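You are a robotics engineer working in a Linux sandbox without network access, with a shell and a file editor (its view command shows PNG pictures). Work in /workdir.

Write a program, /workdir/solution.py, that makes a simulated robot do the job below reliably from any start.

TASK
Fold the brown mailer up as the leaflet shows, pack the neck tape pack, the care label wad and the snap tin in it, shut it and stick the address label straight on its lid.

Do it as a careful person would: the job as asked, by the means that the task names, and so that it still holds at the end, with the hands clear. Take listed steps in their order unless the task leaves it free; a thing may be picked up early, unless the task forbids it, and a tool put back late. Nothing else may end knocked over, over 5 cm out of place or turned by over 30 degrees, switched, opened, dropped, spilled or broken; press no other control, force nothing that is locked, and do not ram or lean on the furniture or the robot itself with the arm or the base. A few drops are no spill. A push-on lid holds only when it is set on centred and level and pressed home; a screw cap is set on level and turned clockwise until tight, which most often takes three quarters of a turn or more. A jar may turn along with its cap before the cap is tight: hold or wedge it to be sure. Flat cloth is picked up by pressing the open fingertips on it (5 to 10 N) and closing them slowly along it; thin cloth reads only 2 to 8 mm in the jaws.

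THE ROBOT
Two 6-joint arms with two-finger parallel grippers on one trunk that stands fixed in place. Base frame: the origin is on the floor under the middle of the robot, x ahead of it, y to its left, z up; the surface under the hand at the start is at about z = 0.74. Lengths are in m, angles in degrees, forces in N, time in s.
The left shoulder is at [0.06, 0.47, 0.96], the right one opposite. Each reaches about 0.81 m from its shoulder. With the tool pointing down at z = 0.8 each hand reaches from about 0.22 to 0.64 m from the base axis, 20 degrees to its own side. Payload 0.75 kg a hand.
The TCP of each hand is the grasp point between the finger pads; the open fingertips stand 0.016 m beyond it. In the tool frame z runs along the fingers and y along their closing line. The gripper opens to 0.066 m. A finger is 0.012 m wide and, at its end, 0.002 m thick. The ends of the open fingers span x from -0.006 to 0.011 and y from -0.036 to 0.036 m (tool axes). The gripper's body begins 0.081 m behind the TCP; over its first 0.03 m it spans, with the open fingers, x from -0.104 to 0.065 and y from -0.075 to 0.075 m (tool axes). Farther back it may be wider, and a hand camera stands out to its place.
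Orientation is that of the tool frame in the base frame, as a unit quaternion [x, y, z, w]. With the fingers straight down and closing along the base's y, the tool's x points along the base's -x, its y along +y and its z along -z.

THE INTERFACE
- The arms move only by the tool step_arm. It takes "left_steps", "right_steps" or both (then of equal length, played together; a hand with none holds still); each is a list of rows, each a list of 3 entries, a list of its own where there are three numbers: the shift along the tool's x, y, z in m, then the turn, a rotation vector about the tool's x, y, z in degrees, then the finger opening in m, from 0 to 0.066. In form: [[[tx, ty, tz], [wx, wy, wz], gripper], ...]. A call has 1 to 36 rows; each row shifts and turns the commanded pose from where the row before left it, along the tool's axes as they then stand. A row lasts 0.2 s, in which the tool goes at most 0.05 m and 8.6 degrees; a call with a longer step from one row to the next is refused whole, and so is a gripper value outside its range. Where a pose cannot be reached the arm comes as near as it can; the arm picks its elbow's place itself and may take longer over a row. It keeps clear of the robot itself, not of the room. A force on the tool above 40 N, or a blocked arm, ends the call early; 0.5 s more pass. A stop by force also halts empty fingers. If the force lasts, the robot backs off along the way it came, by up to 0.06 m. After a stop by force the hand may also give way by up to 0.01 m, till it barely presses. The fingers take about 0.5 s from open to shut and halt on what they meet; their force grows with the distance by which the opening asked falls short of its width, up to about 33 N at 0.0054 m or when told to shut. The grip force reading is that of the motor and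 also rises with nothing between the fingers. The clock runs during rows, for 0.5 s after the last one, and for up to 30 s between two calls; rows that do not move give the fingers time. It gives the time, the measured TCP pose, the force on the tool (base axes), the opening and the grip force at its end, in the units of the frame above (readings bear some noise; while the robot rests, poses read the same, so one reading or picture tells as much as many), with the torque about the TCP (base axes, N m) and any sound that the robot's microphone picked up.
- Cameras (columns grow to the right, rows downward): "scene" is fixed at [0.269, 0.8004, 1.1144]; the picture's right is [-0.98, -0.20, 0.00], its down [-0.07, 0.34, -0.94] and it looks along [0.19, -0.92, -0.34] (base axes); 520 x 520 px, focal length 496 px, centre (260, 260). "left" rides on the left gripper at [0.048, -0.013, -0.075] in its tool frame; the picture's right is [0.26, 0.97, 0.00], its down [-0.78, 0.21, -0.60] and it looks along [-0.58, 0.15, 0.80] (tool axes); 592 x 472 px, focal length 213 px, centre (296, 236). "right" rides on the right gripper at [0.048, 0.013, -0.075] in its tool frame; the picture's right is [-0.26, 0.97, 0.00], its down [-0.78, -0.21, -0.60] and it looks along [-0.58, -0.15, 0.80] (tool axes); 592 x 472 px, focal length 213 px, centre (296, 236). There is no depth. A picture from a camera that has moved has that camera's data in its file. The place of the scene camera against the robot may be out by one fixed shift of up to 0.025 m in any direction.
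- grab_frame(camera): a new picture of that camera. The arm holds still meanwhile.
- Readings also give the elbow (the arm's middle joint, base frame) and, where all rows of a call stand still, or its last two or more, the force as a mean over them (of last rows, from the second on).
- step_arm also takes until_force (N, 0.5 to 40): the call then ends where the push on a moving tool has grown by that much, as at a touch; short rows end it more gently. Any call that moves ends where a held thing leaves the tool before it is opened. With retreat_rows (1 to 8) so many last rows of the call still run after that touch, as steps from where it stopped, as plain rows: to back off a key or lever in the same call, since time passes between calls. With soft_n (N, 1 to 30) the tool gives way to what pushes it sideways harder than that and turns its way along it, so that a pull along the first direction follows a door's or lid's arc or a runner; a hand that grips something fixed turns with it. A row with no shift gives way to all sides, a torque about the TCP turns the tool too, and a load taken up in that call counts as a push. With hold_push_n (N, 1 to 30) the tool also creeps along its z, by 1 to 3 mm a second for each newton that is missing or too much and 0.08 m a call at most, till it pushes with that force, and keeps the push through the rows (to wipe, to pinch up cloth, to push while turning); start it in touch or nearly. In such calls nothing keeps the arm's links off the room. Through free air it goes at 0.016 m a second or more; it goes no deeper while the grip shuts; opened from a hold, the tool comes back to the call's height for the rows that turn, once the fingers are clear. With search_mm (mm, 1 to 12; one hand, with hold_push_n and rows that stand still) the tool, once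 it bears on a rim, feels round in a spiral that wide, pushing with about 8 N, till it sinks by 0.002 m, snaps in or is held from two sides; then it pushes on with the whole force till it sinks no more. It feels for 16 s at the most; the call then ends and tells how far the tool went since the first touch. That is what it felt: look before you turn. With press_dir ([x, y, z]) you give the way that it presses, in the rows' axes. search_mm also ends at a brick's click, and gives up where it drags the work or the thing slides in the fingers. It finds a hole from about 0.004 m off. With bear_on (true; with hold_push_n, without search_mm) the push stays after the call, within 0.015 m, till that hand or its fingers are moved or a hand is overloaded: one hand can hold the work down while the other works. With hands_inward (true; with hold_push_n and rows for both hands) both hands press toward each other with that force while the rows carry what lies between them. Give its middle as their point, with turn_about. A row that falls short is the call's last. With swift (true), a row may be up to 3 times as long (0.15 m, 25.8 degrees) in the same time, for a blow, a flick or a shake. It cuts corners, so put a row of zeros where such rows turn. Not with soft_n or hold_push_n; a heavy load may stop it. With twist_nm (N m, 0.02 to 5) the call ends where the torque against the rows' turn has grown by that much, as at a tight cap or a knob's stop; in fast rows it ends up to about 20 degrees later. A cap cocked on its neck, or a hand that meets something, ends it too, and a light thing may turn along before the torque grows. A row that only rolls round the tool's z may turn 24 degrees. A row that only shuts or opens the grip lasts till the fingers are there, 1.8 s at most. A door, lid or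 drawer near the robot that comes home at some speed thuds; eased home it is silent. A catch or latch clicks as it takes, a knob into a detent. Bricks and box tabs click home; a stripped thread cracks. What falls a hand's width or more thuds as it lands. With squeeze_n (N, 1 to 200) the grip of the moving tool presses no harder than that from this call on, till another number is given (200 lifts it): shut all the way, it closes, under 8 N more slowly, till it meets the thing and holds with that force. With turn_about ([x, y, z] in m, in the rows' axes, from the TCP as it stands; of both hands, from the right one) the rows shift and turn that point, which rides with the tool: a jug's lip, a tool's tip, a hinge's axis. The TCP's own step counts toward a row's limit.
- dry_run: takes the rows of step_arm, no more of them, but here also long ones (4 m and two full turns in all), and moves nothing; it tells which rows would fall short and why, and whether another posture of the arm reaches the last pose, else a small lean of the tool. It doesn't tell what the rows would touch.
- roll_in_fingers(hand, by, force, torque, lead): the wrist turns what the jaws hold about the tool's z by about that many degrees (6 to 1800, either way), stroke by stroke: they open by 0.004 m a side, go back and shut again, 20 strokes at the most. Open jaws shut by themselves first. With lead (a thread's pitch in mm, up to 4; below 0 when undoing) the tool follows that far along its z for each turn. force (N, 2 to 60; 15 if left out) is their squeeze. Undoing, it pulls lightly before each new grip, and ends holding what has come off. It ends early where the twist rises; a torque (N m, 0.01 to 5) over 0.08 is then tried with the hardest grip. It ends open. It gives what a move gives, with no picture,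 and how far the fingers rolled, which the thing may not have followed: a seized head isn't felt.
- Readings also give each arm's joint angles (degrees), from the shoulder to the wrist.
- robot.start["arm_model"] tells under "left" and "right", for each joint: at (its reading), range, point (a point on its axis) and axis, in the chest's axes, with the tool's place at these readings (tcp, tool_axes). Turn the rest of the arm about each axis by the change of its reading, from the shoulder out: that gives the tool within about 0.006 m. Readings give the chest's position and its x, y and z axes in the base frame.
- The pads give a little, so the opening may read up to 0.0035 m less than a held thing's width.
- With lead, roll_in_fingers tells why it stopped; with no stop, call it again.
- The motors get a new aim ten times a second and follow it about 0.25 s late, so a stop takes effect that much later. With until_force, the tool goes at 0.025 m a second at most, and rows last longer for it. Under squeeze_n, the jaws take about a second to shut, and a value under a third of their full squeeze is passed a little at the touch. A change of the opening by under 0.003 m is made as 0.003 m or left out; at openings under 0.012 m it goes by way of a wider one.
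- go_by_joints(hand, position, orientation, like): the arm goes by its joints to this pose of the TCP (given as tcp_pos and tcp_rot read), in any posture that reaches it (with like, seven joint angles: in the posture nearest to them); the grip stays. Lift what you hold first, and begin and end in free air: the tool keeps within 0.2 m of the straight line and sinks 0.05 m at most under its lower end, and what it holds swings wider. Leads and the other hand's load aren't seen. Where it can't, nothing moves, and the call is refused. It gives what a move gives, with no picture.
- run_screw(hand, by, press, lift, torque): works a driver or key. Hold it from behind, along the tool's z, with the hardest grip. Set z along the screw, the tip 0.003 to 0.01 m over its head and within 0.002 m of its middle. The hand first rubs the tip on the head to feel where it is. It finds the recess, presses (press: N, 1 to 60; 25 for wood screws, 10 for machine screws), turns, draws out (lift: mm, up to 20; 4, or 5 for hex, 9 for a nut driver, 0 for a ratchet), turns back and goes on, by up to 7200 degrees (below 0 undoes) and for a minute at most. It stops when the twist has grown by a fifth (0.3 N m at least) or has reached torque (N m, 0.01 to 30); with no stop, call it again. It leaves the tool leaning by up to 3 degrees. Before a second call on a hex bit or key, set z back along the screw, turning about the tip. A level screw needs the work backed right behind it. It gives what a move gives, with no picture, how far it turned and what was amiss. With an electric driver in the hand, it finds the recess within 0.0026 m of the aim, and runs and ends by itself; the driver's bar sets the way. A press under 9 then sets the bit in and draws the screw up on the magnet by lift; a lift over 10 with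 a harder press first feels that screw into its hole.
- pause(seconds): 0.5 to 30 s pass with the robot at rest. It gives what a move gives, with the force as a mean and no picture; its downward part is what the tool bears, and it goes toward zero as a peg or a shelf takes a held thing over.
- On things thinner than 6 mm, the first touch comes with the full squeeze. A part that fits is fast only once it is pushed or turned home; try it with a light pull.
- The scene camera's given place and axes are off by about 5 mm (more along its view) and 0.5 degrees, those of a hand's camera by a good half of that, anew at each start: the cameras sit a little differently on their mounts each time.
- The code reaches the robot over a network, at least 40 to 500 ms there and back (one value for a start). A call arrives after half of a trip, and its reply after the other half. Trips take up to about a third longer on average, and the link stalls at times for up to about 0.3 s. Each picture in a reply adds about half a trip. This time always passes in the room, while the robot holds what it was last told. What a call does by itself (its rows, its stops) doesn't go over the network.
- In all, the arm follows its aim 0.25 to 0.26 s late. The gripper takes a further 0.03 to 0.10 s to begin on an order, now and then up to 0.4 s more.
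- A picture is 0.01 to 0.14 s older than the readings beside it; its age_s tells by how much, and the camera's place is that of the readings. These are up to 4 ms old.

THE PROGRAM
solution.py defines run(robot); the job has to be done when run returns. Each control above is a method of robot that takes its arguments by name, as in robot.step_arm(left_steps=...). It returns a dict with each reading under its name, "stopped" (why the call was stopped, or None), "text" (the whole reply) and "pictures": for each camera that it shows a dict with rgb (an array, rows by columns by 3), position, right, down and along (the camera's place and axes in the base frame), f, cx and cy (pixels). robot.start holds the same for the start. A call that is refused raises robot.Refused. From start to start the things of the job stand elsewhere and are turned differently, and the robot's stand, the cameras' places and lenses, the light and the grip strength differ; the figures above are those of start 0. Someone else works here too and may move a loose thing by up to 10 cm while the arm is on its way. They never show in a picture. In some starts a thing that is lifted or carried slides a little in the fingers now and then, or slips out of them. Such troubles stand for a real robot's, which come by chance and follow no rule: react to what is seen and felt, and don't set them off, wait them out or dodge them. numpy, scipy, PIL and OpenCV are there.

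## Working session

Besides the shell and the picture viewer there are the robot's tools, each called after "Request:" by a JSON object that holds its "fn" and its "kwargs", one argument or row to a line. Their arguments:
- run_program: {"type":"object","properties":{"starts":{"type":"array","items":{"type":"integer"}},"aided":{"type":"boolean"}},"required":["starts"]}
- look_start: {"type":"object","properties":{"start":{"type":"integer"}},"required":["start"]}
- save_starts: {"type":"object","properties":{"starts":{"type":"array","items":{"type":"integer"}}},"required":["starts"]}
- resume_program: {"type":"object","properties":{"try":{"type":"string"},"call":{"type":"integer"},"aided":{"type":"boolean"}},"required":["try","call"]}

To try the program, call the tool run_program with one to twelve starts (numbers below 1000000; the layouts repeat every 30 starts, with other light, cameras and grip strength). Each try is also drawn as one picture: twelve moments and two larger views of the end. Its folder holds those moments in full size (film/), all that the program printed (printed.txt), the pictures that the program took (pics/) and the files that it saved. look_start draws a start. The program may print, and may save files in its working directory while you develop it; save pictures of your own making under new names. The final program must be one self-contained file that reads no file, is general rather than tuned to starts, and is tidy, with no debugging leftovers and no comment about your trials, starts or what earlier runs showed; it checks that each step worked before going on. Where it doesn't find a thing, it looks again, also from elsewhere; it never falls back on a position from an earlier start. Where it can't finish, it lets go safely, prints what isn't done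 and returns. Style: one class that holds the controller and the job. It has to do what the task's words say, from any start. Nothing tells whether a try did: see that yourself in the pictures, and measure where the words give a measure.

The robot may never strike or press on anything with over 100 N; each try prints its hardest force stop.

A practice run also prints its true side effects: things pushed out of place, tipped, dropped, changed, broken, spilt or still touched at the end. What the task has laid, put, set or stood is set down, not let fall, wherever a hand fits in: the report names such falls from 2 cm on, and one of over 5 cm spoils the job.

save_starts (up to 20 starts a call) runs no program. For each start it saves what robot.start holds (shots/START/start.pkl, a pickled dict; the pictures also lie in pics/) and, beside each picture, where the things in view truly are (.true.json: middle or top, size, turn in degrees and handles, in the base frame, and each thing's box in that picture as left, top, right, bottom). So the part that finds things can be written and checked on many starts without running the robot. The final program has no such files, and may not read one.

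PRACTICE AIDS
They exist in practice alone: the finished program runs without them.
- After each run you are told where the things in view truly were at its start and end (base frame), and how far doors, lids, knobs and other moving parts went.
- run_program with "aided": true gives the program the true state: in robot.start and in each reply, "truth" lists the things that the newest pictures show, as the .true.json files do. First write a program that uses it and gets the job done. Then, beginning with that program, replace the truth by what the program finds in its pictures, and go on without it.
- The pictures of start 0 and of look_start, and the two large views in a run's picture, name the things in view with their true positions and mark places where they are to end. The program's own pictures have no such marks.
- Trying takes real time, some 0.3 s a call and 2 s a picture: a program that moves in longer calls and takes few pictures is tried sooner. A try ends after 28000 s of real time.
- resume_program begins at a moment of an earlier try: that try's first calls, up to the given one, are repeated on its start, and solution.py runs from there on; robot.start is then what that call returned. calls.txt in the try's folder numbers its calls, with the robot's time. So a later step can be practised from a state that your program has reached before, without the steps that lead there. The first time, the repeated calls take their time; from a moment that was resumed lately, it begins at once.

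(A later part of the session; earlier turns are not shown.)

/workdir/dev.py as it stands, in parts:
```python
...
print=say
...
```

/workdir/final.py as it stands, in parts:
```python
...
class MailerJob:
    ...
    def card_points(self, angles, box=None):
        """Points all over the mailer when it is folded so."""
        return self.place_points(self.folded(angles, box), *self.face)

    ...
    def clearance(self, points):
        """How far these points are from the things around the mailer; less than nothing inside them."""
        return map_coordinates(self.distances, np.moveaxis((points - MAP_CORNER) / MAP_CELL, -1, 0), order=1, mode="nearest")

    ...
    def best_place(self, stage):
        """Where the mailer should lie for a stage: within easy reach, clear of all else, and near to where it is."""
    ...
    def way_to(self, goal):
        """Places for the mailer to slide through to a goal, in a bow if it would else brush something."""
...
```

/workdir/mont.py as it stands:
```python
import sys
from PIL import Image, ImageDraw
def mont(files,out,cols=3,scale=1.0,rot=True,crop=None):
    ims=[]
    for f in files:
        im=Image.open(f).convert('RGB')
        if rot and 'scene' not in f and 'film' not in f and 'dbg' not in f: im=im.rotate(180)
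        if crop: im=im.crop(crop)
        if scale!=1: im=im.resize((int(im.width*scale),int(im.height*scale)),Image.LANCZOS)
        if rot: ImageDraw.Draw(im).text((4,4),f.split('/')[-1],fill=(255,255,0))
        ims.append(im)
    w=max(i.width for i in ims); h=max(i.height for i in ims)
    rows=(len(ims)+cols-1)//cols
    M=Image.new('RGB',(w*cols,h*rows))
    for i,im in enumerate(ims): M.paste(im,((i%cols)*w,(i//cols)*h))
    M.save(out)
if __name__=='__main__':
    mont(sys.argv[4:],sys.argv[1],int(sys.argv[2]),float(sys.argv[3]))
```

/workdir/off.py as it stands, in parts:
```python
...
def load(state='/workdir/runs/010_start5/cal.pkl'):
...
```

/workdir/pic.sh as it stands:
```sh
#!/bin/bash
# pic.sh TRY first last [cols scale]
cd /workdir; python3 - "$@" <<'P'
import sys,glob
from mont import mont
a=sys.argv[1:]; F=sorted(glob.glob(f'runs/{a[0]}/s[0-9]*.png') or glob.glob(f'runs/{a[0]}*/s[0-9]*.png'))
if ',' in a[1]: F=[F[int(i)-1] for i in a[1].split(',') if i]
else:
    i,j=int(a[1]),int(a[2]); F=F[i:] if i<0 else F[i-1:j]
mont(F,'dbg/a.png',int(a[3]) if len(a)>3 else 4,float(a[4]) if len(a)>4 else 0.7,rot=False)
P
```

```bash
cd /workdir; grep "shift\|STAGE\|find\|STOP\|MARK\|calib" runs/115_start28/out.txt | cut -c1-150
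```

```text
    calibrated 13 [0.8 0.6 0.9 1.1 0.5 0.8 1.4 1.3 0.4 0.7 1.1 1.5 0.6] [366.7 -40.6 -36.9]
[40] find board [0.9, 0.9] [385.2 261.1 163.2] err None None
[40] find neck tape pack [0.76, 0.7] [364.8 197.5 156.4] err None None
[40] find care label wad [1.0, 0.65] [406.8 327.  165.9] err None None
[40] find snap tin [1.0, 0.95] [383.7 264.5   9.9] err None None
[42] find label [1.0, 0.61] [ 419.3 -355.1   64.9] err None None
MARK cal call 46 t 75.2
    shift [366.6 -41.  -36.8] [310. -60.   0.] bow [-10. -20.   0.]
    shift [325.6 -59.4 -17.9] [310. -60.   0.] bow [  0. -20.   5.]
    shift [312.  -60.2  -2.8] [310. -60.   0.] bow [ 10. -20.   0.]
    STAGE 'raise_walls') [308.8 -60.1  -0.7] ('left ease', 0)
MARK walls call 193 t 358.0
    shift [326.8 -69.9  -3.1] [290. -80.   0.] bow [  0. -10.   0.]
    STAGE 'fold_ear', 'left', 'back') [294.5 -79.7  -0.4] ('left ease', 7)
MARK lbe call 226 t 433.4
    shift [295.5 -79.3  -0.9] [330. -80. -10.] bow [0. 0. 0.]
    STAGE 'fold_ear', 'left', 'front') [332.  -80.5  -9.4] ('right ease', 15)
MARK lears call 259 t 509.7
    STAGE 'fold_ear', 'right', 'back') [331.7 -81.3  -9.6] ('right ease', 4)
MARK rbe call 280 t 559.9
    STAGE 'fold_ear', 'right', 'front') [334.1 -82.4  -9. ] ('right room', 15)
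MARK ears call 301 t 613.8
    shift [334.1 -82.2  -8.8] [ 360. -100.  -20.] bow [0. 0. 0.]
    STAGE 'roll_left_wall') [361.2 -99.7 -18.8] ('left ease', 9)
MARK left call 375 t 762.1
    STAGE 'begin_right_wall') [362.9 -93.8 -18.3] ('right ease', 5)
  STOP 400 step_arm stopped in row 8 (right hand): the force on the tool passed its limit at 43 N (the readings are from after the
MARK right call 449 t 888.9
    shift [371.  -97.9 -17.6] [360. -60.   0.] bow [0. 0. 0.]
    STAGE 'fold_lid_flaps', 'left') [359.2 -60.    0.7] ('left ease', 18)
MARK lwing call 497 t 1004.5
    STAGE 'fold_lid_flaps', 'right') [359.4 -60.7   0.7] ('right room', 14)
MARK wings call 526 t 1071.9
    shift [361.6 -61.6   0.8] [320.  20.   5.] bow [ 0.  0. -0.]
    STAGE nish.<locals>.<lambda> at 0x7f737b1e1e40> [322.2  18.1   5. ] ('left room', 14)
[541] find neck tape pack [1.0, 1.0] [316.2 221.1 140.9] err None None
[545] find neck tape pack [1.0, 0.97] [316.8 221.1 140.6] err None None
[548] find neck tape pack [1.0, 0.6] [316.6 221.1 140.9] err None None
[566] find neck tape pack [1.0, 1.0] [328.  -25.8   7.8] err None None
[569] find care label wad [1.0, 0.53] [397.1 332.  146.8] err None None
[571] find care label wad [1.0, 0.24] [396.5 332.6 147.2] err None None
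[589] find care label wad [1.0, 0.76] [321.5  68.    4.9] err None None
[591] find snap tin [1.0, 1.0] [354.3 279.2  -7.1] err None None
[594] find snap tin [0.96, 0.85] [354.1 280.5  -0.6] err None None
[597] find snap tin [0.93, 0.79] [354.1 280.5 -25.1] err None None
[612] find snap tin [1.0, 0.65] [328.1  20.6  13.3] err None None
MARK packed call 616 t 1215.8
    STAGE nish.<locals>.<lambda> at 0x7f737b2f1620> [323.   17.2   4.8] ('left ease', 13)
MARK shut call 643 t 1266.8
[645] find label [1.0, 0.56] [ 419.3 -355.1   64.9] err None None
[703] find label [1.0, 1.0] [320.5  14.6  95.3] err None None
MARK done call 703 t 1353.0
```

View /workdir/runs/115_start28/film.png

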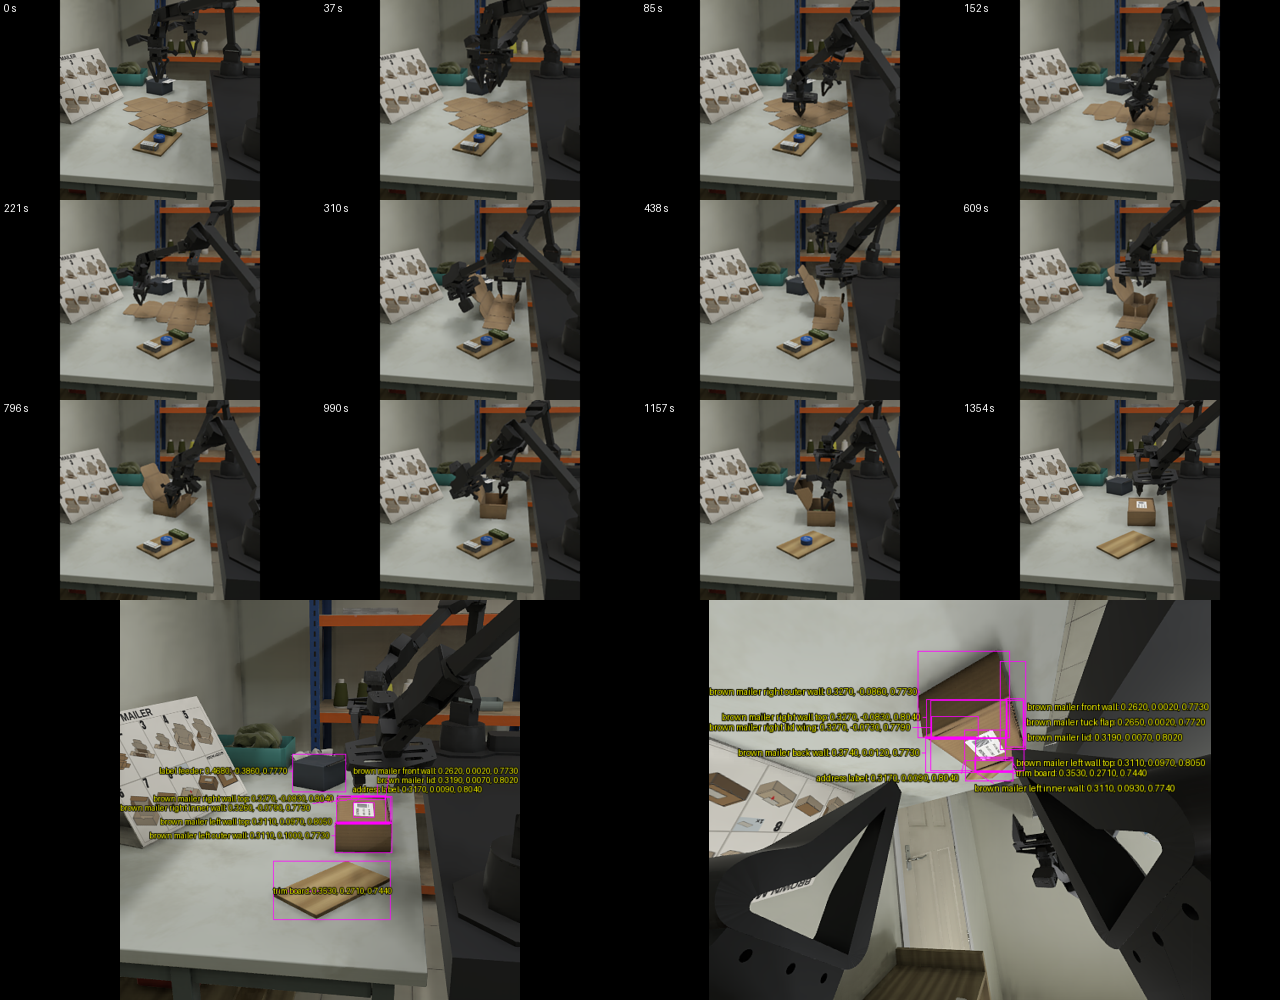

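```bash
cd /workdir; cat > t_way.py <<'P'
import numpy as np,sys,matplotlib
from off import load
from itertools import product
g,j=load('/workdir/runs/115_start28/cal.pkl'); mc=g['methodcaller']
goal=j.best_place(mc('raise_walls')); print(goal*(1000,1000,1),j.margins)
way=j.way_to(goal); card=g['thinned'](j.card_points(j.angles,np.zeros(3)),0.006)
def prof(way):
    P=g['spread_out'](card,np.vstack([j.box,way])); c=j.clearance(P); i=c.argmin(1)
    return [(round(1000*c[k,i[k]]),tuple(np.round(1000*P[k,i[k],:2]).astype(int).tolist())) for k in range(0,len(P),2)]
print(prof(way))
t=np.linspace(0,1,17)[1:,None]
R=[]
for bow in product((0,-10,10,-20,20,-35,35,-50,50),repeat=3):
    w=j.box+t*(goal-j.box)+np.sqrt(4*t*(1-t))*np.array(bow)*(0.001,0.001,0.5)
    R.append((np.exp(-j.clearance(g['spread_out'](card,w)).min(1)/0.005).mean()+np.linalg.norm(bow)/400,bow,w))
R.sort(key=lambda r:r[0])
for r in R[:4]: print(round(r[0],2),r[1],prof(r[2]))
P
sed -i 's/,matplotlib//' t_way.py; python3 t_way.py; sed -n '/^4[7-9] /p;/^5[0-9] /p;/^6[0-2] /p' runs/115_start28/trace.txt | cut -c1-170; ./pic.sh 115_start28 $(ls runs/115_start28/s0*.png | head -14 | tail -8 | sed 's/.*s0*\([0-9]*\).png/\1/' | tr '\n' ',') 0 4 0.7
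```

```text
[310. -60.   0.] {'card': 5, 'way': 9, 'left room': 15, 'left ease': 0, 'right room': 9, 'right ease': 7}
[(-14, (634, -150)), (-8, (628, -144)), (-7, (402, 158)), (-1, (623, -123)), (0, (182, -145)), (-1, (182, -158)), (2, (183, -170)), (3, (184, -149)), (5, (351, 165))]
2.06 (-10, -35, 0) [(-14, (634, -150)), (-8, (628, -154)), (-6, (626, -154)), (-1, (623, -137)), (0, (182, -160)), (-1, (182, -173)), (2, (183, -183)), (3, (184, -159)), (5, (351, 165))]
2.1 (-10, -50, 0) [(-14, (634, -150)), (-8, (628, -163)), (-6, (626, -167)), (-1, (623, -152)), (0, (182, -175)), (-1, (182, -188)), (2, (183, -196)), (3, (184, -169)), (5, (351, 165))]
2.11 (-10, -20, 0) [(-14, (634, -150)), (-8, (628, -144)), (-7, (402, 158)), (-1, (623, -123)), (0, (182, -145)), (-1, (182, -158)), (2, (183, -170)), (3, (184, -149)), (5, (351, 165))]
2.31 (0, -20, -20) [(-14, (634, -150)), (-5, (180, -198)), (-5, (180, -213)), (-1, (182, -227)), (-3, (181, -134)), (-6, (179, -134)), (-6, (179, -149)), (-2, (182, -163)), (5, (351, 165))]
47 t79 press_on>travel lx8 [-11.   92.2  63.3] F[1 0 3] g0.0 
48 t81 drag_blank>press_on lx4 [ 3.7 76.6 15. ] F[-6  6  3] g0.0 
49 t82 drag_blank>press_on lx3 [ 0.7 78.6  5.6] F[-1  0 16] g0.0 
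50 t82 press_on>relax lx1 [-0.6 78.6  5.3] F[-2  3  7] g0.0 
51 t85 press_on>travel rx11 [ 16.  -87.2  62.4] F[-4 -8  2] g0.0 
52 t87 drag_blank>press_on rx4 [ 34.6 -78.4  10.3] F[-4 -6  3] g0.0 
53 t88 drag_blank>press_on rx3 [ 35.  -80.3   5.8] F[-1 -1 23] g0.0 
54 t89 press_on>relax rx1 [ 34.7 -80.1   5.7] F[-3 -7 15] g0.0 
55 t94 shift>drag_blank lx24 [-83.1  17.8   5.3] F[ 7 -8  9] g0.0 rx24 [ 40.5 -92.    5.7] F[-8 -8 13] g0.0 
56 t95 drag_blank>let_up lx3 [ 0.7 77.3  9.7] F[ 0  0 -4] g0.0 rx3 [ 35.7 -77.7  11.9] F[-1 -2 -5] g0.0 
57 t97 drag_blank>let_up lx3 [-13.8  97.   64.4] F[ 4 -8 -4] g0.0 rx3 [ 18.1 -90.4  68.6] F[ 5  6 -4] g0.0 
58 t100 stand_by>travel lx15 [-20.5 190.4 170.4] F[ 5 -6 -2] g65.7 
59 t105 stand_by>travel rx20 [ -19.4 -190.3  169.9] F[ 6  4 -2] g65.7 
62 t110 press_on>travel lx13 [ 16.1 141.4  61.2] F[-4  5  2] g0.0 
```

View /workdir/dbg/a.png

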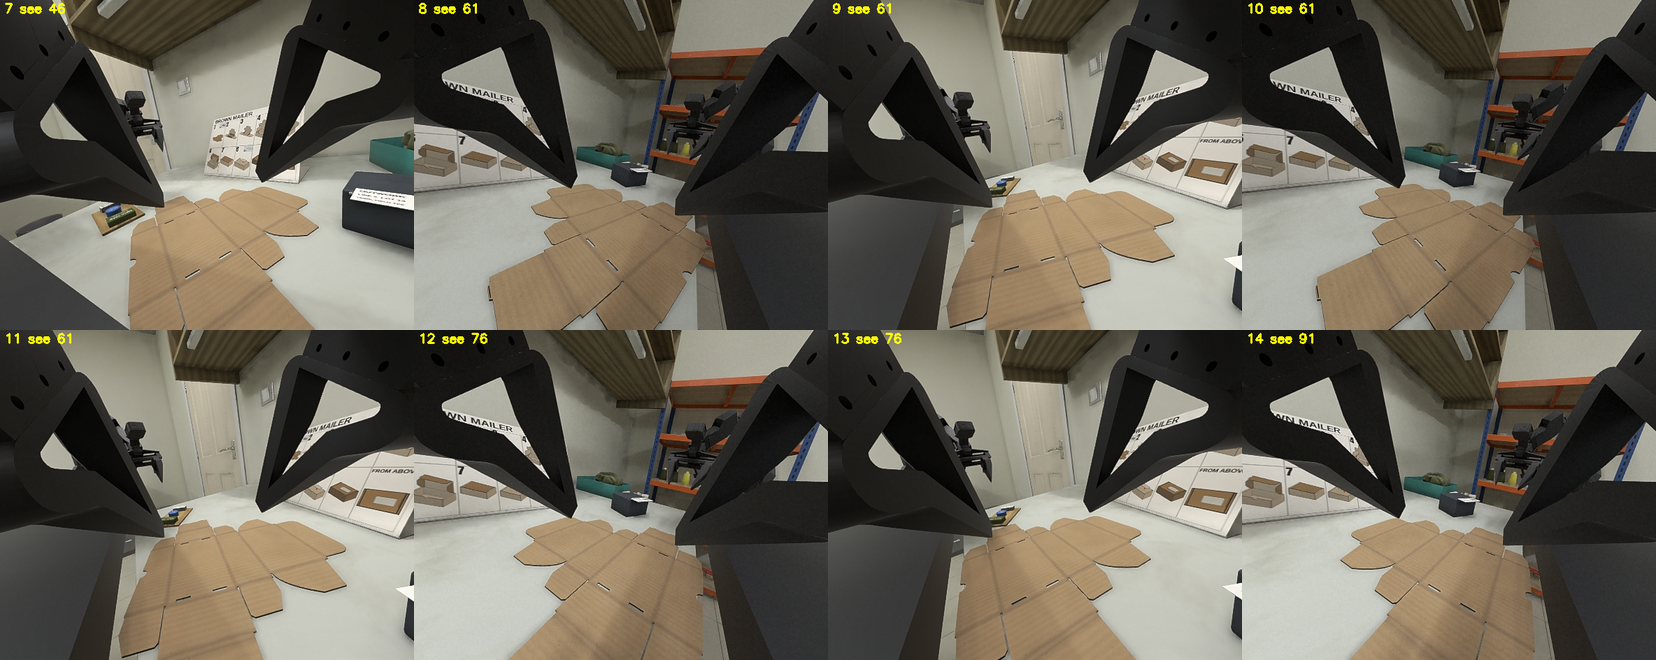

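```bash
cd /workdir && ls && cat src/b2_room.py
```

```text
brief.sh
calt.py
dbg
dense.py
design.py
dev.py
e29.py
e32.py
e33.py
e34.py
e35.py
e36.py
e37.py
e38.py
e39.py
e40.py
e41.py
e42.py
e43.py
e44.py
e45.py
e46.py
e47.py
e48.py
e49.py
e50.py
e60.py
e61.py
e62.py
e63.py
e70.py
e71.py
e72.py
e73.py
e_go.py
ed.py
final.py
final.sh
flip_sim.py
go.sh
items.py
lab_reach.py
lab_reach2.py
last.sh
lay.py
mk.sh
mock.py
mont.py
moves.pkl
mv.py
off.py
old
out.txt
p1.py
p2.py
p3.py
p4.py
p5.py
p6.py
p7.py
p8.py
p9.py
pic.sh
pics
plan.py
plan_extra.py
reh.py
runs
seq.py
sh.py
shots
sim_place.py
sk.py
solution.py
src
src_bak_105
src_bak_106
src_bak_108
src_bak_112
srch.py
start0
sum.sh
t1.py
t17.py
t2.py
t3.py
t4.py
t5.py
t_comb.py
t_fb.py
t_fb2.py
t_re.py
t_way.py
trace.txt
truth.py
views.pkl
vt.py
vt1.py
vt2.py
vt3.py
vt4.py
walls.py
wrap.py

    # ---------------------------------------------------------------- clearances

    def placed(self, aim, side, box=None):
        """An aim in the room, from one in the box frame that is written for work on the left side."""
        box, mirror = self.box if box is None else box, np.diag([1, side, 1])
        return moved(Aim(mirror @ aim.p, mirror @ aim.turn @ mirror, aim.gap, mirror @ aim.push), rz(box[2]), (*box[:2], TABLE))

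    def play(self, hand, *aims, **options):
        """Takes a hand through aims in the box frame; they are written for the left hand and mirrored for the right."""
        return self.move({hand: [self.placed(aim, SIDE[hand]) for aim in aims]}, **options)

    def play_both(self, left, right, **options):
        return self.move({h: [self.placed(aim, SIDE[h]) for aim in aims] for h, aims in zip(HANDS, (left, right))},
                         **options)

    def press_on(self, hand, aim, force=14, above=0.06):
        """Brings the fingers down on card at the aim's height and leaves them pressing. Returns the aim that they press at."""
        aim = shifted(aim, UP * (aim.p[2] - self.hull(aim, FINGER)[:, 2].min()))
        self.reach(hand, drawn_back(aim, above))
        self.play(hand, shifted(aim, UP * 0.004), speed=0.08)
        self.play(hand, pushing(aim, 0, 0, -force), speed=0.02, free=False, wait=1)
        self.relax(hand)
        return pushing(aim, 0, 0, -force)

    def let_up(self, *hands, back=0.06):
        self.move({h: pushing(shifted(self.aim[h], UP * 0.006), 0, 0, 0) for h in hands}, speed=0.02, free=False)
        self.move({h: drawn_back(self.aim[h], back) for h in hands})

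    def riding(self, aim, panel, angles):
        """Where an aim on the flat blank goes with its panel."""
        return moved(aim, *self.folded(angles)[panel])

    def on_panel(self, hand, panel):
        """The aim on the flat blank that the hand has now, if it rides with this panel."""
        turn, shift = self.folded(self.angles, self.box)[panel]
        return self.placed(moved(self.aim[hand], turn.T, -turn.T @ shift - UP * TABLE), SIDE[hand], np.zeros(3))

    @staticmethod
    def hull(aim, fingers=FINGER[FINGER[:, 2] < -0.025], body=GRIPPER_BODY):
        """Points on the gripper's hull, all but the ends of the fingers."""
        fingers = fingers + (0, aim.gap / 2, 0)
        return aim.p + np.vstack([fingers, fingers * (1, -1, 1), body]) @ aim.turn.T

    def card_points(self, angles, box=None):
        """Points all over the mailer when it is folded so."""
        return self.place_points(self.folded(angles, box), *self.face)

    def map_room(self):
        """Notes how far each place over the table is from the things that stand on it."""
        blocks = [(place, np.add(THINGS[name].size, (0, 0, 1000 * self.ground(name, place)))) for name, place in self.places.items()]
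        if "label" in self.places:
            label = self.places["label"]
            blocks.append((label + rz(label[2])[:, 1] * FEEDER_BEHIND, FEEDER))
        x, y, z = (MAP_CORNER[i] + MAP_CELL * np.arange(MAP_CELLS[i]) for i in range(3))
        spots = np.stack(np.meshgrid(x, y, indexing="ij"), -1)
        heights = np.where(spots[..., 0] < PLINTH[0], PLINTH[1], 0.0)
        heights[(spots[..., 0] > LEAFLET[0]) & (abs(spots[..., 1]) < LEAFLET[1])] = np.inf
        heights[(spots[..., 0] > SUNDRIES[0]) & (spots[..., 1] < SUNDRIES[1])] = SUNDRIES[2]
        for place, size in blocks:
            inside = np.all(abs((spots - place[:2]) @ rz(place[2])[:2, :2]) < np.array(size[:2]) / 2000 + MAP_CELL / 2, -1)
            heights[inside] = np.maximum(heights[inside], TABLE + size[2] / 1000 + MAP_CELL / 2)
        free = z > heights[..., None]
        self.distances = (distance_transform_edt(free) - distance_transform_edt(~free)) * MAP_CELL

    def clearance(self, points):
        """How far these points are from the things around the mailer; less than nothing inside them."""
        return map_coordinates(self.distances, np.moveaxis((points - MAP_CORNER) / MAP_CELL, -1, 0), order=1, mode="nearest")

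    def comfort(self, hand, *aims):
        """The least margin that the arm has at these aims: degrees for its joints, millimetres for its gripper."""
        return min(min(self.ease(hand, aim.p, aim.turn), 1000 * self.clearance(self.hull(aim)).min()) for aim in aims)

    def rehearse(self, stage):
        """Goes through a stage in thought. Gives the hands' aims in the box frame, and those at things elsewhere."""
        double, back = copy.copy(self), rz(-self.box[2])
        double.box, double.angles, double.rehearsal, double.elsewhere = np.zeros(3), dict(self.angles), [], []
        double.way_back = {}
        double.aim = {h: moved(aim, back, -back @ (*self.box[:2], 0)) for h, aim in self.aim.items()}
        stage(double)
        return double.rehearsal, double.elsewhere

    def best_place(self, stage):
        """Where the mailer should lie for a stage: within easy reach, clear of all else, and near to where it is."""
        (aims, elsewhere), whole = self.rehearse(stage), self.card_points(self.angles, np.zeros(3))
        grid = np.meshgrid(np.arange(0.26, 0.401, 0.01), np.arange(-0.16, 0.261, 0.02), np.arange(-45, 46, 5))
        places = np.vstack([self.box, np.stack(grid, -1).reshape(-1, 3)])
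        card = thinned(whole)
        margins = {"card": 1000 * self.clearance(spread_out(card, places)).min(1)}
        keep = margins["card"] >= min(0, margins["card"][0])
        places, margins["card"] = places[keep], margins["card"][keep]
        ways = [self.clearance(spread_out(card, self.box + t * (places - self.box))).min(1) for t in (0.2, 0.4, 0.6, 0.8)]
        margins["way"] = 1000 * np.min(ways, 0) + max(12, 12 - margins["card"][0])
        if elsewhere:
            gripper = cKDTree(np.vstack([self.hull(aim, FINGER[::3]) for aim in elsewhere]))
            spare = gripper.query(spread_out(thinned(whole, 0.025, np.inf), places), distance_upper_bound=0.06)[0]
            margins["spare"] = 1000 * spare.min(1, initial=0.06) - 20
        for hand in {hand for hand, _ in aims}:
            own = [aim for h, aim in aims if h == hand]
            hull = thinned(np.vstack([self.hull(aim, FINGER[::3]) for aim in own]))
            margins[f"{hand} room"] = 1000 * self.clearance(spread_out(hull, places)).min(1, initial=0.1)
            turns = Rotation.from_euler("z", places[:, 2:], degrees=True).as_matrix()[:, None] @ [aim.turn for aim in own]
            tips = spread_out(np.array([aim.p for aim in own]), places)
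            margins[f"{hand} ease"] = self.ease(hand, tips.reshape(-1, 3), turns.reshape(-1, 3, 3)).reshape(len(places), -1).min(1)
        cost = np.exp(-np.array(list(margins.values())) / 6).sum(0) + np.linalg.norm((places - self.box) * (1, 1, 0.003), axis=1)
        best = np.argmin(cost + 0.25 * (np.arange(len(cost)) > 0))
        self.margins = {k: int(v[best]) for k, v in margins.items()}  #D
        return places[best] if best else self.box

    def way_to(self, goal):
        """Places for the mailer to slide through to a goal, in a bow if it would else brush something."""
        card, t = thinned(self.card_points(self.angles, np.zeros(3)), 0.006), np.linspace(0, 1, 17)[1:, None]

        def way(bow):
            return self.box + t * (goal - self.box) + np.sqrt(4 * t * (1 - t)) * bow * (0.001, 0.001, 0.5)

        def cost(bow):
            return np.exp(-self.clearance(spread_out(card, way(bow))).min(1) / 0.005).mean() + np.linalg.norm(bow) / 400

        return way(min(map(np.array, product((0, -10, 10, -20, 20), repeat=3)), key=cost))

    def travel(self, hand, goal, speed=0.24, wait=0):
        """Goes to an aim in free air by turning the joints, swerving toward the resting place as far as needed."""
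        if self.rehearsal is not None:
            self.aim[hand] = goal
            return self.move({hand: goal})
        if hand in self.adrift:
            with suppress(self.robot.Refused):
                self.pin_command(hand, *self.command[hand], self.planned[hand])
        rest = self.rest_aim(hand)
        if self.planned[hand][4] < 0:
            self.jump(hand, rest.p, rest.turn)
        first, last, home = self.planned[hand], *(self.joints_for(hand, aim.p, aim.turn) for aim in (goal, rest))
        self.check(last is not None, f"the {hand} hand cannot reach {np.round(goal.p, 3)}")
        things = cKDTree(np.vstack([self.card_points(self.angles, self.box), self.hull(self.aim[OTHER[hand]])]))

        def room(aim):
            hull = self.hull(aim, FINGER[::3])
            return min(things.query(hull, distance_upper_bound=0.04)[0].min(), self.clearance(hull).min() + 0.005,
                       hull[:, 2].min() - TABLE, 0.03)

        routes = []
        for pull in (0.0, 0.2, 0.4, 0.7, 1.0):
            corners = [first, *(q + pull * (home - q) * (1, 1, 1, 1, 1, 0.5) for q in (first, last)), last]
            aims = []
            for a, b in zip(corners, corners[1:]):
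                for q in np.linspace(a, b, int(np.ceil(max(abs(b - a) / (4, 4, 5, 7, 7, 7.5)))) + 1)[1:]:
                    p, turn = self.true_pose(hand, q)
                    aims.append(Aim(p + TIP * turn[:, 2], turn, goal.gap))
            routes.append((min(map(room, aims + [goal])), -pull, aims + [goal]))
            if routes[-1][0] > min(room(goal), room(self.aim[hand])) - 0.003:
                break
        return self.move({hand: max(routes, key=lambda route: route[:2])[2]}, speed=speed, spin=42, wait=wait)

    def reach(self, hand, aim, **options):
        return self.travel(hand, self.placed(aim, SIDE[hand]), **options)
```

```bash
cd /workdir && cat t_way.py && cat sim_place.py && cat final.sh && cat go.sh && cat off.py
```

```text
import numpy as np,sys
from off import load
from itertools import product
g,j=load('/workdir/runs/115_start28/cal.pkl'); mc=g['methodcaller']
goal=j.best_place(mc('raise_walls')); print(goal*(1000,1000,1),j.margins)
way=j.way_to(goal); card=g['thinned'](j.card_points(j.angles,np.zeros(3)),0.006)
def prof(way):
    P=g['spread_out'](card,np.vstack([j.box,way])); c=j.clearance(P); i=c.argmin(1)
    return [(round(1000*c[k,i[k]]),tuple(np.round(1000*P[k,i[k],:2]).astype(int).tolist())) for k in range(0,len(P),2)]
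print(prof(way))
t=np.linspace(0,1,17)[1:,None]
R=[]
for bow in product((0,-10,10,-20,20,-35,35,-50,50),repeat=3):
    w=j.box+t*(goal-j.box)+np.sqrt(4*t*(1-t))*np.array(bow)*(0.001,0.001,0.5)
    R.append((np.exp(-j.clearance(g['spread_out'](card,w)).min(1)/0.005).mean()+np.linalg.norm(bow)/400,bow,w))
R.sort(key=lambda r:r[0])
for r in R[:4]: print(round(r[0],2),r[1],prof(r[2]))
import sys,glob,numpy as np
from off import load
from lay import things
from multiprocessing import Pool
ST=[('raise_walls',),('fold_ear','left','back'),('fold_ear','left','front'),('fold_ear','right','back'),('fold_ear','right','front'),('roll_left_wall',),('begin_right_wall',),('finish_right_wall',),('fold_lid_flaps','left'),('fold_lid_flaps','right'),('pack',),('shut_and_label',)]
def one(s):
    g,j=load('/workdir/runs/106_start5/cal.pkl'); mc=g['methodcaller']; T=things(s); m=T['brown mailer']
    j.errors={h:0*e for h,e in j.errors.items()}
    j.box=np.array([*m['centre'][:2],m['yaw']+90.]); j.places={}
    for n,k in (('label','address label'),('board','trim board'))+tuple((n,n) for n in g['BERTHS']):
        t=T.get(k) or T['snap tin']; j.places[n]=np.array([*t['centre'][:2],g['wrap'](t['yaw']+(90 if n=='label' else 0)+0,180)-(90 if n=='label' else 0)])
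    j.places['label'][2]=g['wrap'](T['address label']['yaw']+90,180)+90 if 0 else j.places['label'][2]
    y=T['address label']['yaw']; j.places['label'][2]=g['wrap'](y+90,180)-90
    j.map_room(); o=[]
    for st in ST:
        for _ in range(3):
            b=j.best_place(mc(*st))
            if b is j.box: break
            way=j.way_to(b) if hasattr(j,'way_to') else [b]
            P=np.vstack([np.linspace(a,c,12) for a,c in zip([j.box]+list(way),way)])
            def cl(p):
                c=j.card_points(j.angles,p); c=c[c[:,0]>0.2]; return 1000*j.clearance(c).min()
            c=[cl(p) for p in P]
            if min(c)<min(c[0],0)-1: o.append(f'{"".join(w[0] for w in "_".join(st).split("_"))}:way{min(c):.0f}(from {c[0]:.0f})')
            j.box=b
        k,v=min(j.margins.items(),key=lambda m:m[1])
        if v<3: o.append(f'{"".join(w[0] for w in "_".join(st).split("_"))}:{k}={v}')
        j.rehearsal=[]; j.elsewhere=[]; mc(*st)(j); j.rehearsal=None
    return f'{s}: '+' '.join(o)
if __name__=='__main__':
    for l in Pool(2).imap(one,[int(a) for a in sys.argv[1:]] or range(20)): print(l,flush=True)
#!/bin/bash
# builds the finished program
cd /workdir; python3 - <<'Q'
import glob,re,ast
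src=''.join(open(f).read() for f in sorted(glob.glob('src/*.py')))
src=''.join(l for l in src.splitlines(True) if not l.rstrip().endswith('#D'))
src=re.sub(r'\n\n\n(    [#@d])',r'\n\n\1',src)
src=re.sub(r'([^\n])\n(    # -----)',r'\1\n\n\2',src)
src=src.rstrip()+'\n\n\ndef run(robot):\n    MailerJob(robot).work()\n'
tree=ast.parse(src); open('final.py','w').write(src)
names=[n.name for n in ast.walk(tree) if isinstance(n,(ast.FunctionDef,ast.ClassDef))]+[t.id for n in tree.body if isinstance(n,ast.Assign) for x in n.targets for t in ast.walk(x) if isinstance(t,ast.Name)]+[a.asname or a.name for n in tree.body if isinstance(n,(ast.Import,ast.ImportFrom)) for a in n.names]
print('unused:',[n for n in names if len(re.findall(r'\b'+n+r'\b',src))<2])
meths={n.name for c in tree.body if isinstance(c,ast.ClassDef) for n in c.body if isinstance(n,ast.FunctionDef)}
stored={n.attr for n in ast.walk(tree) if isinstance(n,ast.Attribute) and isinstance(n.ctx,ast.Store)}
print('undefined:',{n.attr for n in ast.walk(tree) if isinstance(n,ast.Attribute) and isinstance(n.value,ast.Name) and n.value.id=='self'}-meths-stored)
print(len(src.splitlines()),'lines, longest',max(map(len,src.splitlines())),'>130:',sum(len(l)>130 for l in src.splitlines()))
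Q
python3 -m pyflakes final.py 2>/dev/null
#!/bin/bash
# go.sh [n [extra.py]] : builds solution.py that goes on for n steps from wherever it is resumed
cd /workdir; (cat seq.py $2; echo "def run(robot): nextstep(robot,${1:-99})") > e_go.py; ./mk.sh e_go.py
import glob,pickle,numpy as np,os
os.makedirs('/tmp/off',exist_ok=True)
def load(state='/workdir/runs/010_start5/cal.pkl'):
    g={}
    src=''.join(open(f).read() for f in sorted(glob.glob('/workdir/src/*.py'))+['/workdir/dev.py']); g['SRC']=src
    src=src.replace("open('moves.pkl'","open('/tmp/off/moves.pkl'").replace("open('trace.txt'","open('/tmp/off/trace.txt'").replace("open('out.txt','w')","__import__('sys').stdout")
    exec(compile(src,'sol','exec'),g)
    class R: start={}; Refused=Exception
    return g,g['Dev'](R(),state)


def check(g,j,tag,aims,angles={}):
    from scipy.spatial.distance import cdist
    C=j.card_points(angles,j.box); names=list(g['PANELS']); P={}; o=tag+': '
    for h,a in aims.items():
        pts=j.hull(a); P[h]=pts; d=cdist(pts,C).min(0)
        near=sorted(((d[j.face[1]==i].min(),n) for i,n in enumerate(names)))[:3]
        q=j.joints_for(h,a.p,a.turn)
        o+=f"{h[0]} q={None if q is None else np.round(q).astype(int)} ease={j.comfort(h,a):.0f} low={1000*(pts[:,2].min()-0.74):.0f} "+' '.join(f'{k}:{v*1000:.0f}' for v,k in near if v<0.02)+' | '
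    if len(P)==2: o+=f"hands {1000*cdist(*P.values()).min():.0f}"
    print(o)
def show(b,n=5):
    print(len(b))
    for x in b[:n]: print('   ',round(x[1]*1000),round(x[2]),np.array(x[3])*1000,x[4:7])
```

```bash
cd /workdir && cat src/a_head.py && cat src/i_job.py
```

```text
"""Folds a roll-end mailer, packs it, shuts it and labels it.

Lengths are in metres and angles in degrees. The box frame has its origin under
the middle of the mailer's floor, u toward the lid, v to the left and w up.
"""
import copy
import re
from collections import namedtuple
from contextlib import suppress
from functools import partial
from itertools import product
from operator import methodcaller

import cv2
import numpy as np
from scipy.ndimage import distance_transform_edt, map_coordinates
from scipy.spatial import cKDTree
from scipy.spatial.transform import Rotation

HANDS = ("left", "right")
SIDE = {"left": 1, "right": -1}
OTHER = {"left": "right", "right": "left"}
UP = np.array([0.0, 0.0, 1.0])
DOWN = np.diag([-1.0, 1.0, -1.0])
TABLE = 0.74
PLINTH = (0.184, 0.86)  # the robot's plinth: below this height the hands keep ahead of this x
LEAFLET = (0.62, 0.21)  # the leaflet stands beyond this x, within this y of the middle
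SUNDRIES = (0.38, -0.38, 0.8)  # other work stands beyond this x and y, up to this height
MAP_CORNER, MAP_CELL, MAP_CELLS = np.array([0.1, -0.7, TABLE]), 0.005, (140, 290, 44)
OPEN = 0.066
ROW_TIME = 0.2
NEAR = 0.02  # a camera sees nothing nearer than this

# The arm: links, joint ranges, stiffness (N m a degree) and where the fingertips end.
UPPER_ARM = np.array([0.06, 0.0, 0.3])
FOREARM = 0.3
HAND = 0.1997
TIP = 0.016
RANGES = np.array([[-172, 172], [-101, 67], [20, 175], [-172, 172], [-102, 123.5], [-172, 172]])
EASY = np.array([[-173, 173], [-102, 68], [22, 176], [-173, 173], [8, 124], [-173, 173]])
WRIST_BENT_BACK = np.array([30, 20, 150, 0, -50, 90])  # about the arm's other posture for a shallow tool
STIFFNESS = np.radians([130.0, 190.0, 230.0, 30.0, 60.0, 20.0])

# Spread of an arm's unknowns: joint zeros, joint give, joint play, camera shift and turn, foot shift and tilt.
ARM_SPREAD = np.array([1.0, 0.6, 0.6, 2.0, 2.0, 2.5] + [0.03, 0.08, 0.3, 0.3] + [0.1, 0.1]
                      + [0.0025] * 3 + [0.25] * 3 + [0.001] * 3 + [0.15] * 2)

CARD = 0.003
LID_TOP = 0.065
Aim = namedtuple("Aim", "p turn gap push", defaults=(None, (0.0, 0.0, 0.0)))
Panel = namedtuple("Panel", "parent hinge out outline")
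Thing = namedtuple("Thing", "size colour")

# Length, width and height (mm) of the loose things.
THINGS = {"neck tape pack": Thing((70, 36, 17), "olive"), "care label wad": Thing((58, 28, 18), "white"),
          "snap tin": Thing((43, 43, 18), "blue"), "board": Thing((110, 190, 8), "any"),
          "label": Thing((89, 44, 0), "white")}
FEEDER = (120, 118, 76)
FEEDER_BEHIND = 0.061  # from the middle of the label that it offers
LABEL_HANGS, LABEL_DROOP = np.array([0.011, 0.023, -0.018]), 35  # the held label's middle from the fingertips, and its slope
# Each item's place across the box (mm), and its tilt as it is set down there.
BERTHS = {"neck tape pack": (-51, -18), "care label wad": (51, 18), "snap tin": (2, 0)}


def rot(vector):
    """Rotation matrix of a rotation vector in degrees."""
    return cv2.Rodrigues(np.radians(np.asarray(vector, float)))[0]


def rotvec(matrix):
    return Rotation.from_matrix(matrix).as_rotvec(degrees=True)


def rx(angle):
    return rot([angle, 0, 0])


def ry(angle):
    return rot([0, angle, 0])


def rz(angle):
    return rot([0, 0, angle])


def unit(vector):
    vector = np.asarray(vector, float)
    return vector / (np.linalg.norm(vector, axis=-1, keepdims=True) + 1e-12)


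def wrap(angle, period=360.0):
    return (angle + period / 2) % period - period / 2


def facing(heading, lean=0.0, roll=0.0):
    """Tool axes: fingers down and leant toward the heading; without roll the camera is on the lower side."""
    return rz(heading) @ ry(-lean) @ DOWN @ rz(roll)


def pointing(along, camera):
    """Tool axes from the way the fingers point and the side the camera is on."""
    z = unit(along)
    x = unit(camera - z * np.dot(camera, z))
    return np.column_stack([x, np.cross(z, x), z])


def pose(point, turn, gap=0.0, push=(0, 0, 0), finger=0):
    """An aim from millimetres: for the point between the fingertips, or for the tip of one finger (1 or -1)."""
    return Aim((np.array(point) - finger * turn[:, 1] * gap / 2) / 1000, turn, gap / 1000, np.array(push, float))


def moved(aim, turn, shift):
    return Aim(turn @ aim.p + shift, turn @ aim.turn, aim.gap, turn @ aim.push)


def pushing(aim, *force):
    return aim._replace(push=np.array(force, float))


def shifted(aim, shift):
    return aim._replace(p=aim.p + shift)


def drawn_back(aim, distance):
    return aim._replace(p=aim.p - aim.turn[:, 2] * distance, push=np.zeros(3))


def thinned(points, cell=0.012, top=PLINTH[1] + 0.03):
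    """One point for each cell that these points fill, up to a height."""
    points = points[points[:, 2] < top]
    return points[np.unique(np.round(points / cell), axis=0, return_index=True)[1]]


def spread_out(points, places):
    """Points that go with the mailer, for each of these places of it."""
    return points @ Rotation.from_euler("z", -places[:, 2:], degrees=True).as_matrix() + places[:, None] * (1, 1, 0)


def sin(angle):
    return np.sin(np.radians(angle))


def cos(angle):
    return np.cos(np.radians(angle))


def mailer_panels():
    """The blank as it lies flat: each panel's parent, hinge, way out from the hinge and outline (mm)."""
    def mirrored(half):
        return half + [(u, -v) for u, v in half[::-1]]

    panels = {
        "floor": (None, (0, 0), (1, 0), mirrored([(-56.6, 93.2), (56.6, 93.2)])),
        "front": ("floor", (-56.6, 0), (-1, 0),
                  mirrored([(-109.3, 0.1), (-112.3, 7.3), (-119.6, 10.3), (-119.6, 90), (-56.6, 90)])),
        "back": ("floor", (56.6, 0), (1, 0), mirrored([(56.6, 90), (119.6, 90)])),
        "lid": ("back", (119.6, 0), (1, 0), mirrored([(119.6, 82.3), (229, 82.3)])),
        "tuck": ("lid", (229, 0), (1, 0), mirrored([(229, 77.6), (268.7, 77.6), (281.4, 72.3), (286.7, 59.6)])),
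    }
    ear = [(59.7, 90), (59.7, 139.7), (62.7, 142.7), (101.8, 142.7), (116.8, 115.9), (116.8, 90)]
    inner = [(53.9, 163.2), (51, 224.7), (39, 224.7), (38, 227.5), (20, 227.5), (19, 224.7)]
    wing = [(122, 81.6), (126.5, 98.3), (136, 111.6), (149, 122.8), (166, 136.3), (204.2, 136.3), (223.1, 83),
            (223.1, 81.6)]
    sided = {
        "front ear": ("front", 90, [(-u, v) for u, v in ear]),
        "back ear": ("back", 90, ear),
        "outer": ("floor", 93.2, [(-58.1, 93.2), (-58.1, 156.3), (58.1, 156.3), (58.1, 93.2)]),
        "top": ("outer", 156.3, [(-53.9, 156.3), (-53.9, 163.2), (53.9, 163.2), (53.9, 156.3)]),
        "inner": ("top", 163.2, inner + [(-u, v) for u, v in inner[::-1]]),
        "wing": ("lid", 81.6, wing),
    }
    for hand, side in SIDE.items():
        for name, (parent, hinge, outline) in sided.items():
            parent = f"{hand} {parent}" if parent in sided else parent
            panels[f"{hand} {name}"] = (parent, (0, side * hinge), (0, side), [(u, side * v) for u, v in outline])
    return {name: Panel(parent, np.array([*hinge, 500 * CARD]) / 1000, np.array([*out, 0.0]), np.array(outline) / 1000)
            for name, (parent, hinge, out, outline) in panels.items()}


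def block(xs, ys, behind, step=15):
    """Points all over a block of the gripper (mm; tool axes, from the fingertips)."""
    spans = [np.linspace(a, b, max(2, round((b - a) / step) + 1)) for a, b in (xs, ys, behind)]
    return np.stack(np.meshgrid(*spans), -1).reshape(-1, 3) * (0.001, 0.001, -0.001)


def finger_edges():
    """Points along the four edges of the finger on the +y side (tool axes, from its tip)."""
    behind = np.r_[0:56:4, 60:90:8]
    width = np.interp(behind, (0, 14, 40, 55, 70), (7, 8.5, 21, 28, 24))
    faces = (behind / 16, np.interp(behind, (0, 40, 55), (2.5, 21, 25)))
    return np.vstack([np.c_[2 + side * width, face, -behind] for side in (-1, 1) for face in faces]) / 1000


FINGER = finger_edges()
GRIPPER_BODY = np.vstack([block((-30, 30), (-75, 75), (97, 112)), block((-35, 30), (-30, 30), (125, 230), 30),
                          block((-110, -50), (-25, 25), (112, 150), 20), block((45, 65), (-25, 25), (83, 105), 20)])
PANELS = mailer_panels()
SLOTS = [np.array([(17.5, 84.6), (41.5, 84.6), (41.5, 89.3), (17.5, 89.3)]) * (su, sv) / 1000
         for su in (1, -1) for sv in (1, -1)]
# Where each hand looks at the blank from: u, v and w (mm), heading, lean and roll.
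SIGHTINGS = ((100, 50, 200, 30, 0, 0), (90, -20, 110, 50, 25, 0), (40, 40, 70, 60, 12, -70), (20, 100, 100, 60, -5, -20),
             (0, 60, 80, 60, 10, 45), (80, 130, 60, 50, 15, -80), (-30, 100, 130, 70, 20, 20))
# Where each hand looks for the loose things from: x, y and heading.
LOOKOUTS = ((0.33, 0.33, 0), (0.34, 0.2, 25), (0.3, 0.44, -20), (0.33, 0.14, -10), (0.3, 0.42, 25))
WALLS = {"front": (70, 110), "back": (60, 110), "lid": (-60, 0)}
LID_PINCH = pose((170, 66, 1.5), pointing((-sin(33), -cos(33), 0), np.array([1.0, 0, 0])))
FRONT_PINCH = pose((-100, 40, 1.5), pointing((cos(12), -sin(12), 0), np.array([0, 1.0, 0])))


class Setback(Exception):
    """A step did not work and could not be mended."""



    # ---------------------------------------------------------------- the job

    def let_go(self):
        """Sets down what is carried, opens the fingers and draws the hands clear."""
        for hand in HANDS[::-1]:
            with suppress(Setback, self.robot.Refused):
                if hand in self.way_back:
                    self.move({hand: self.way_back.pop(hand)}, speed=0.06, free=False)
                self.move({hand: pushing(self.aim[hand], 0, 0, 0)}, free=False)
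                self.grip(hand, min(66, 1000 * self.reading[f"{hand}_finger_gap"] + 20), squeeze_n=200)
                if self.aim[hand].p[2] < TABLE + 0.16:
                    self.move({hand: drawn_back(self.aim[hand], 0.08)}, speed=0.08)
        self.angles.update(floor=0, lift=0)

    def make_room(self, stage):
        """Moves the mailer to where a stage can be done."""
        for _ in range(4):
            goal = self.best_place(stage)
            if goal is self.box:
                break
            self.shift(goal)
        self.say("STAGE", str(stage)[22:], self.box * (1000, 1000, 1), min(self.margins.items(), key=lambda m: m[1]))  #D

    def perform(self, *call):
        self.make_room(methodcaller(*call))
        methodcaller(*call)(self)

    def persist(self, step, ranges):
        """Does a step. After a setback it lets go, looks how far these folds have got, and goes on from there."""
        for _ in range(3):
            try:
                return step()
            except Setback as setback:
                self.say("SETBACK", setback)  #D
                self.let_go()
                self.observe(ranges)
        step()

    def find_everything(self):
        self.survey()
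        self.locate("left", "board", *BERTHS)
        self.locate("right", "label")
        self.observe()

    def roll_right_wall(self):
        self.perform("begin_right_wall")
        self.slide(HANDS, [self.best_place(methodcaller("finish_right_wall"))])
        self.finish_right_wall()

    def shut(self):
        self.stand_by("left")
        self.pin_wall("right")
        if 25 < self.angles["lid"] <= 68:
            self.reopen_lid("left")
        down = self.shut_lid("left")
        self.let_up("left")
        self.let_up("right")
        flaps = ("tuck", "left wing", "right wing")
        self.angles.update(dict.fromkeys(("lid", *flaps), 90))
        self.observe({"lid": (20, 90), **dict.fromkeys(flaps, (10, 90))})
        self.check(down and self.angles["lid"] > 75, "the lid did not stay shut")
        self.check(all(self.angles[flap] > 50 for flap in flaps), "a flap of the lid sticks out")
        self.angles.update(dict.fromkeys(("lid", *flaps), 90))
        self.glance(HANDS)

    def label(self):
        self.lay_label(self.fetch_label())
        self.press_label()
        self.observe()
        if self.rehearsal is None:
            place = self.find([self.look(h) for h in HANDS], "label", self.box, 0.06)
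            self.check(place is not None, "the label is not on the lid")
            self.check(abs(wrap(place[2] - self.box[2] - 90, 180)) < 10, "the label is not straight")

    def finish(self, *stages):
        """Does the first of these stages, at a place that also suits the others: things slide about in a box that is moved."""
        if self.angles["lid"] < 0:
            self.make_room(lambda double: [stage(double) for stage in stages])
        stages[0](self)

    def steps(self):
        """The job in order: what each step is, and what does it."""
        def persistently(step, ranges):
            return partial(self.persist, step, ranges)

        def stage(*call):
            return partial(self.perform, *call)

        def side(hand):
            return {f"{hand} outer": (0, 90), f"{hand} top": (0, 90), f"{hand} inner": (0, 110)}

        yield "finding the things", self.find_everything
        yield "the front and back walls", persistently(
            stage("raise_walls"), {"back": (0, 110), "lid": (-60, 10), "front": (0, 110), "left wing": (0, 45)})
        for hand, wall in product(HANDS, ("back", "front")):
            yield f"the {hand} {wall} ear", persistently(stage("fold_ear", hand, wall), {**WALLS, f"{hand} {wall} ear": (-60, 110)})
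        yield "the left wall", persistently(stage("roll_left_wall"), side("left"))
        yield "the right wall", persistently(self.roll_right_wall, side("right"))
        for hand in HANDS:
            yield f"the lid's {hand} flaps", persistently(
                stage("fold_lid_flaps", hand), {"lid": (-50, 0), "tuck": (0, 90), f"{hand} wing": (0, 120)})
        last = [methodcaller(name) for name in ("pack", "shut", "label")]
        yield "packing", persistently(partial(self.finish, *last), {})
        yield "shutting the lid", persistently(partial(self.finish, *last[1:]), {"lid": (-40, 90), "tuck": (0, 100)})
        yield "the label", self.label

    def work(self):
        steps = list(self.steps())
        for index, (_, step) in enumerate(steps):
            try:
                step()
            except Exception as trouble:
                self.let_go()
                print(f"Stopped: {trouble}. Not done: {', '.join(name for name, _ in steps[index:])}.")
                return
        print("The mailer is folded, packed, shut and labelled.")
```

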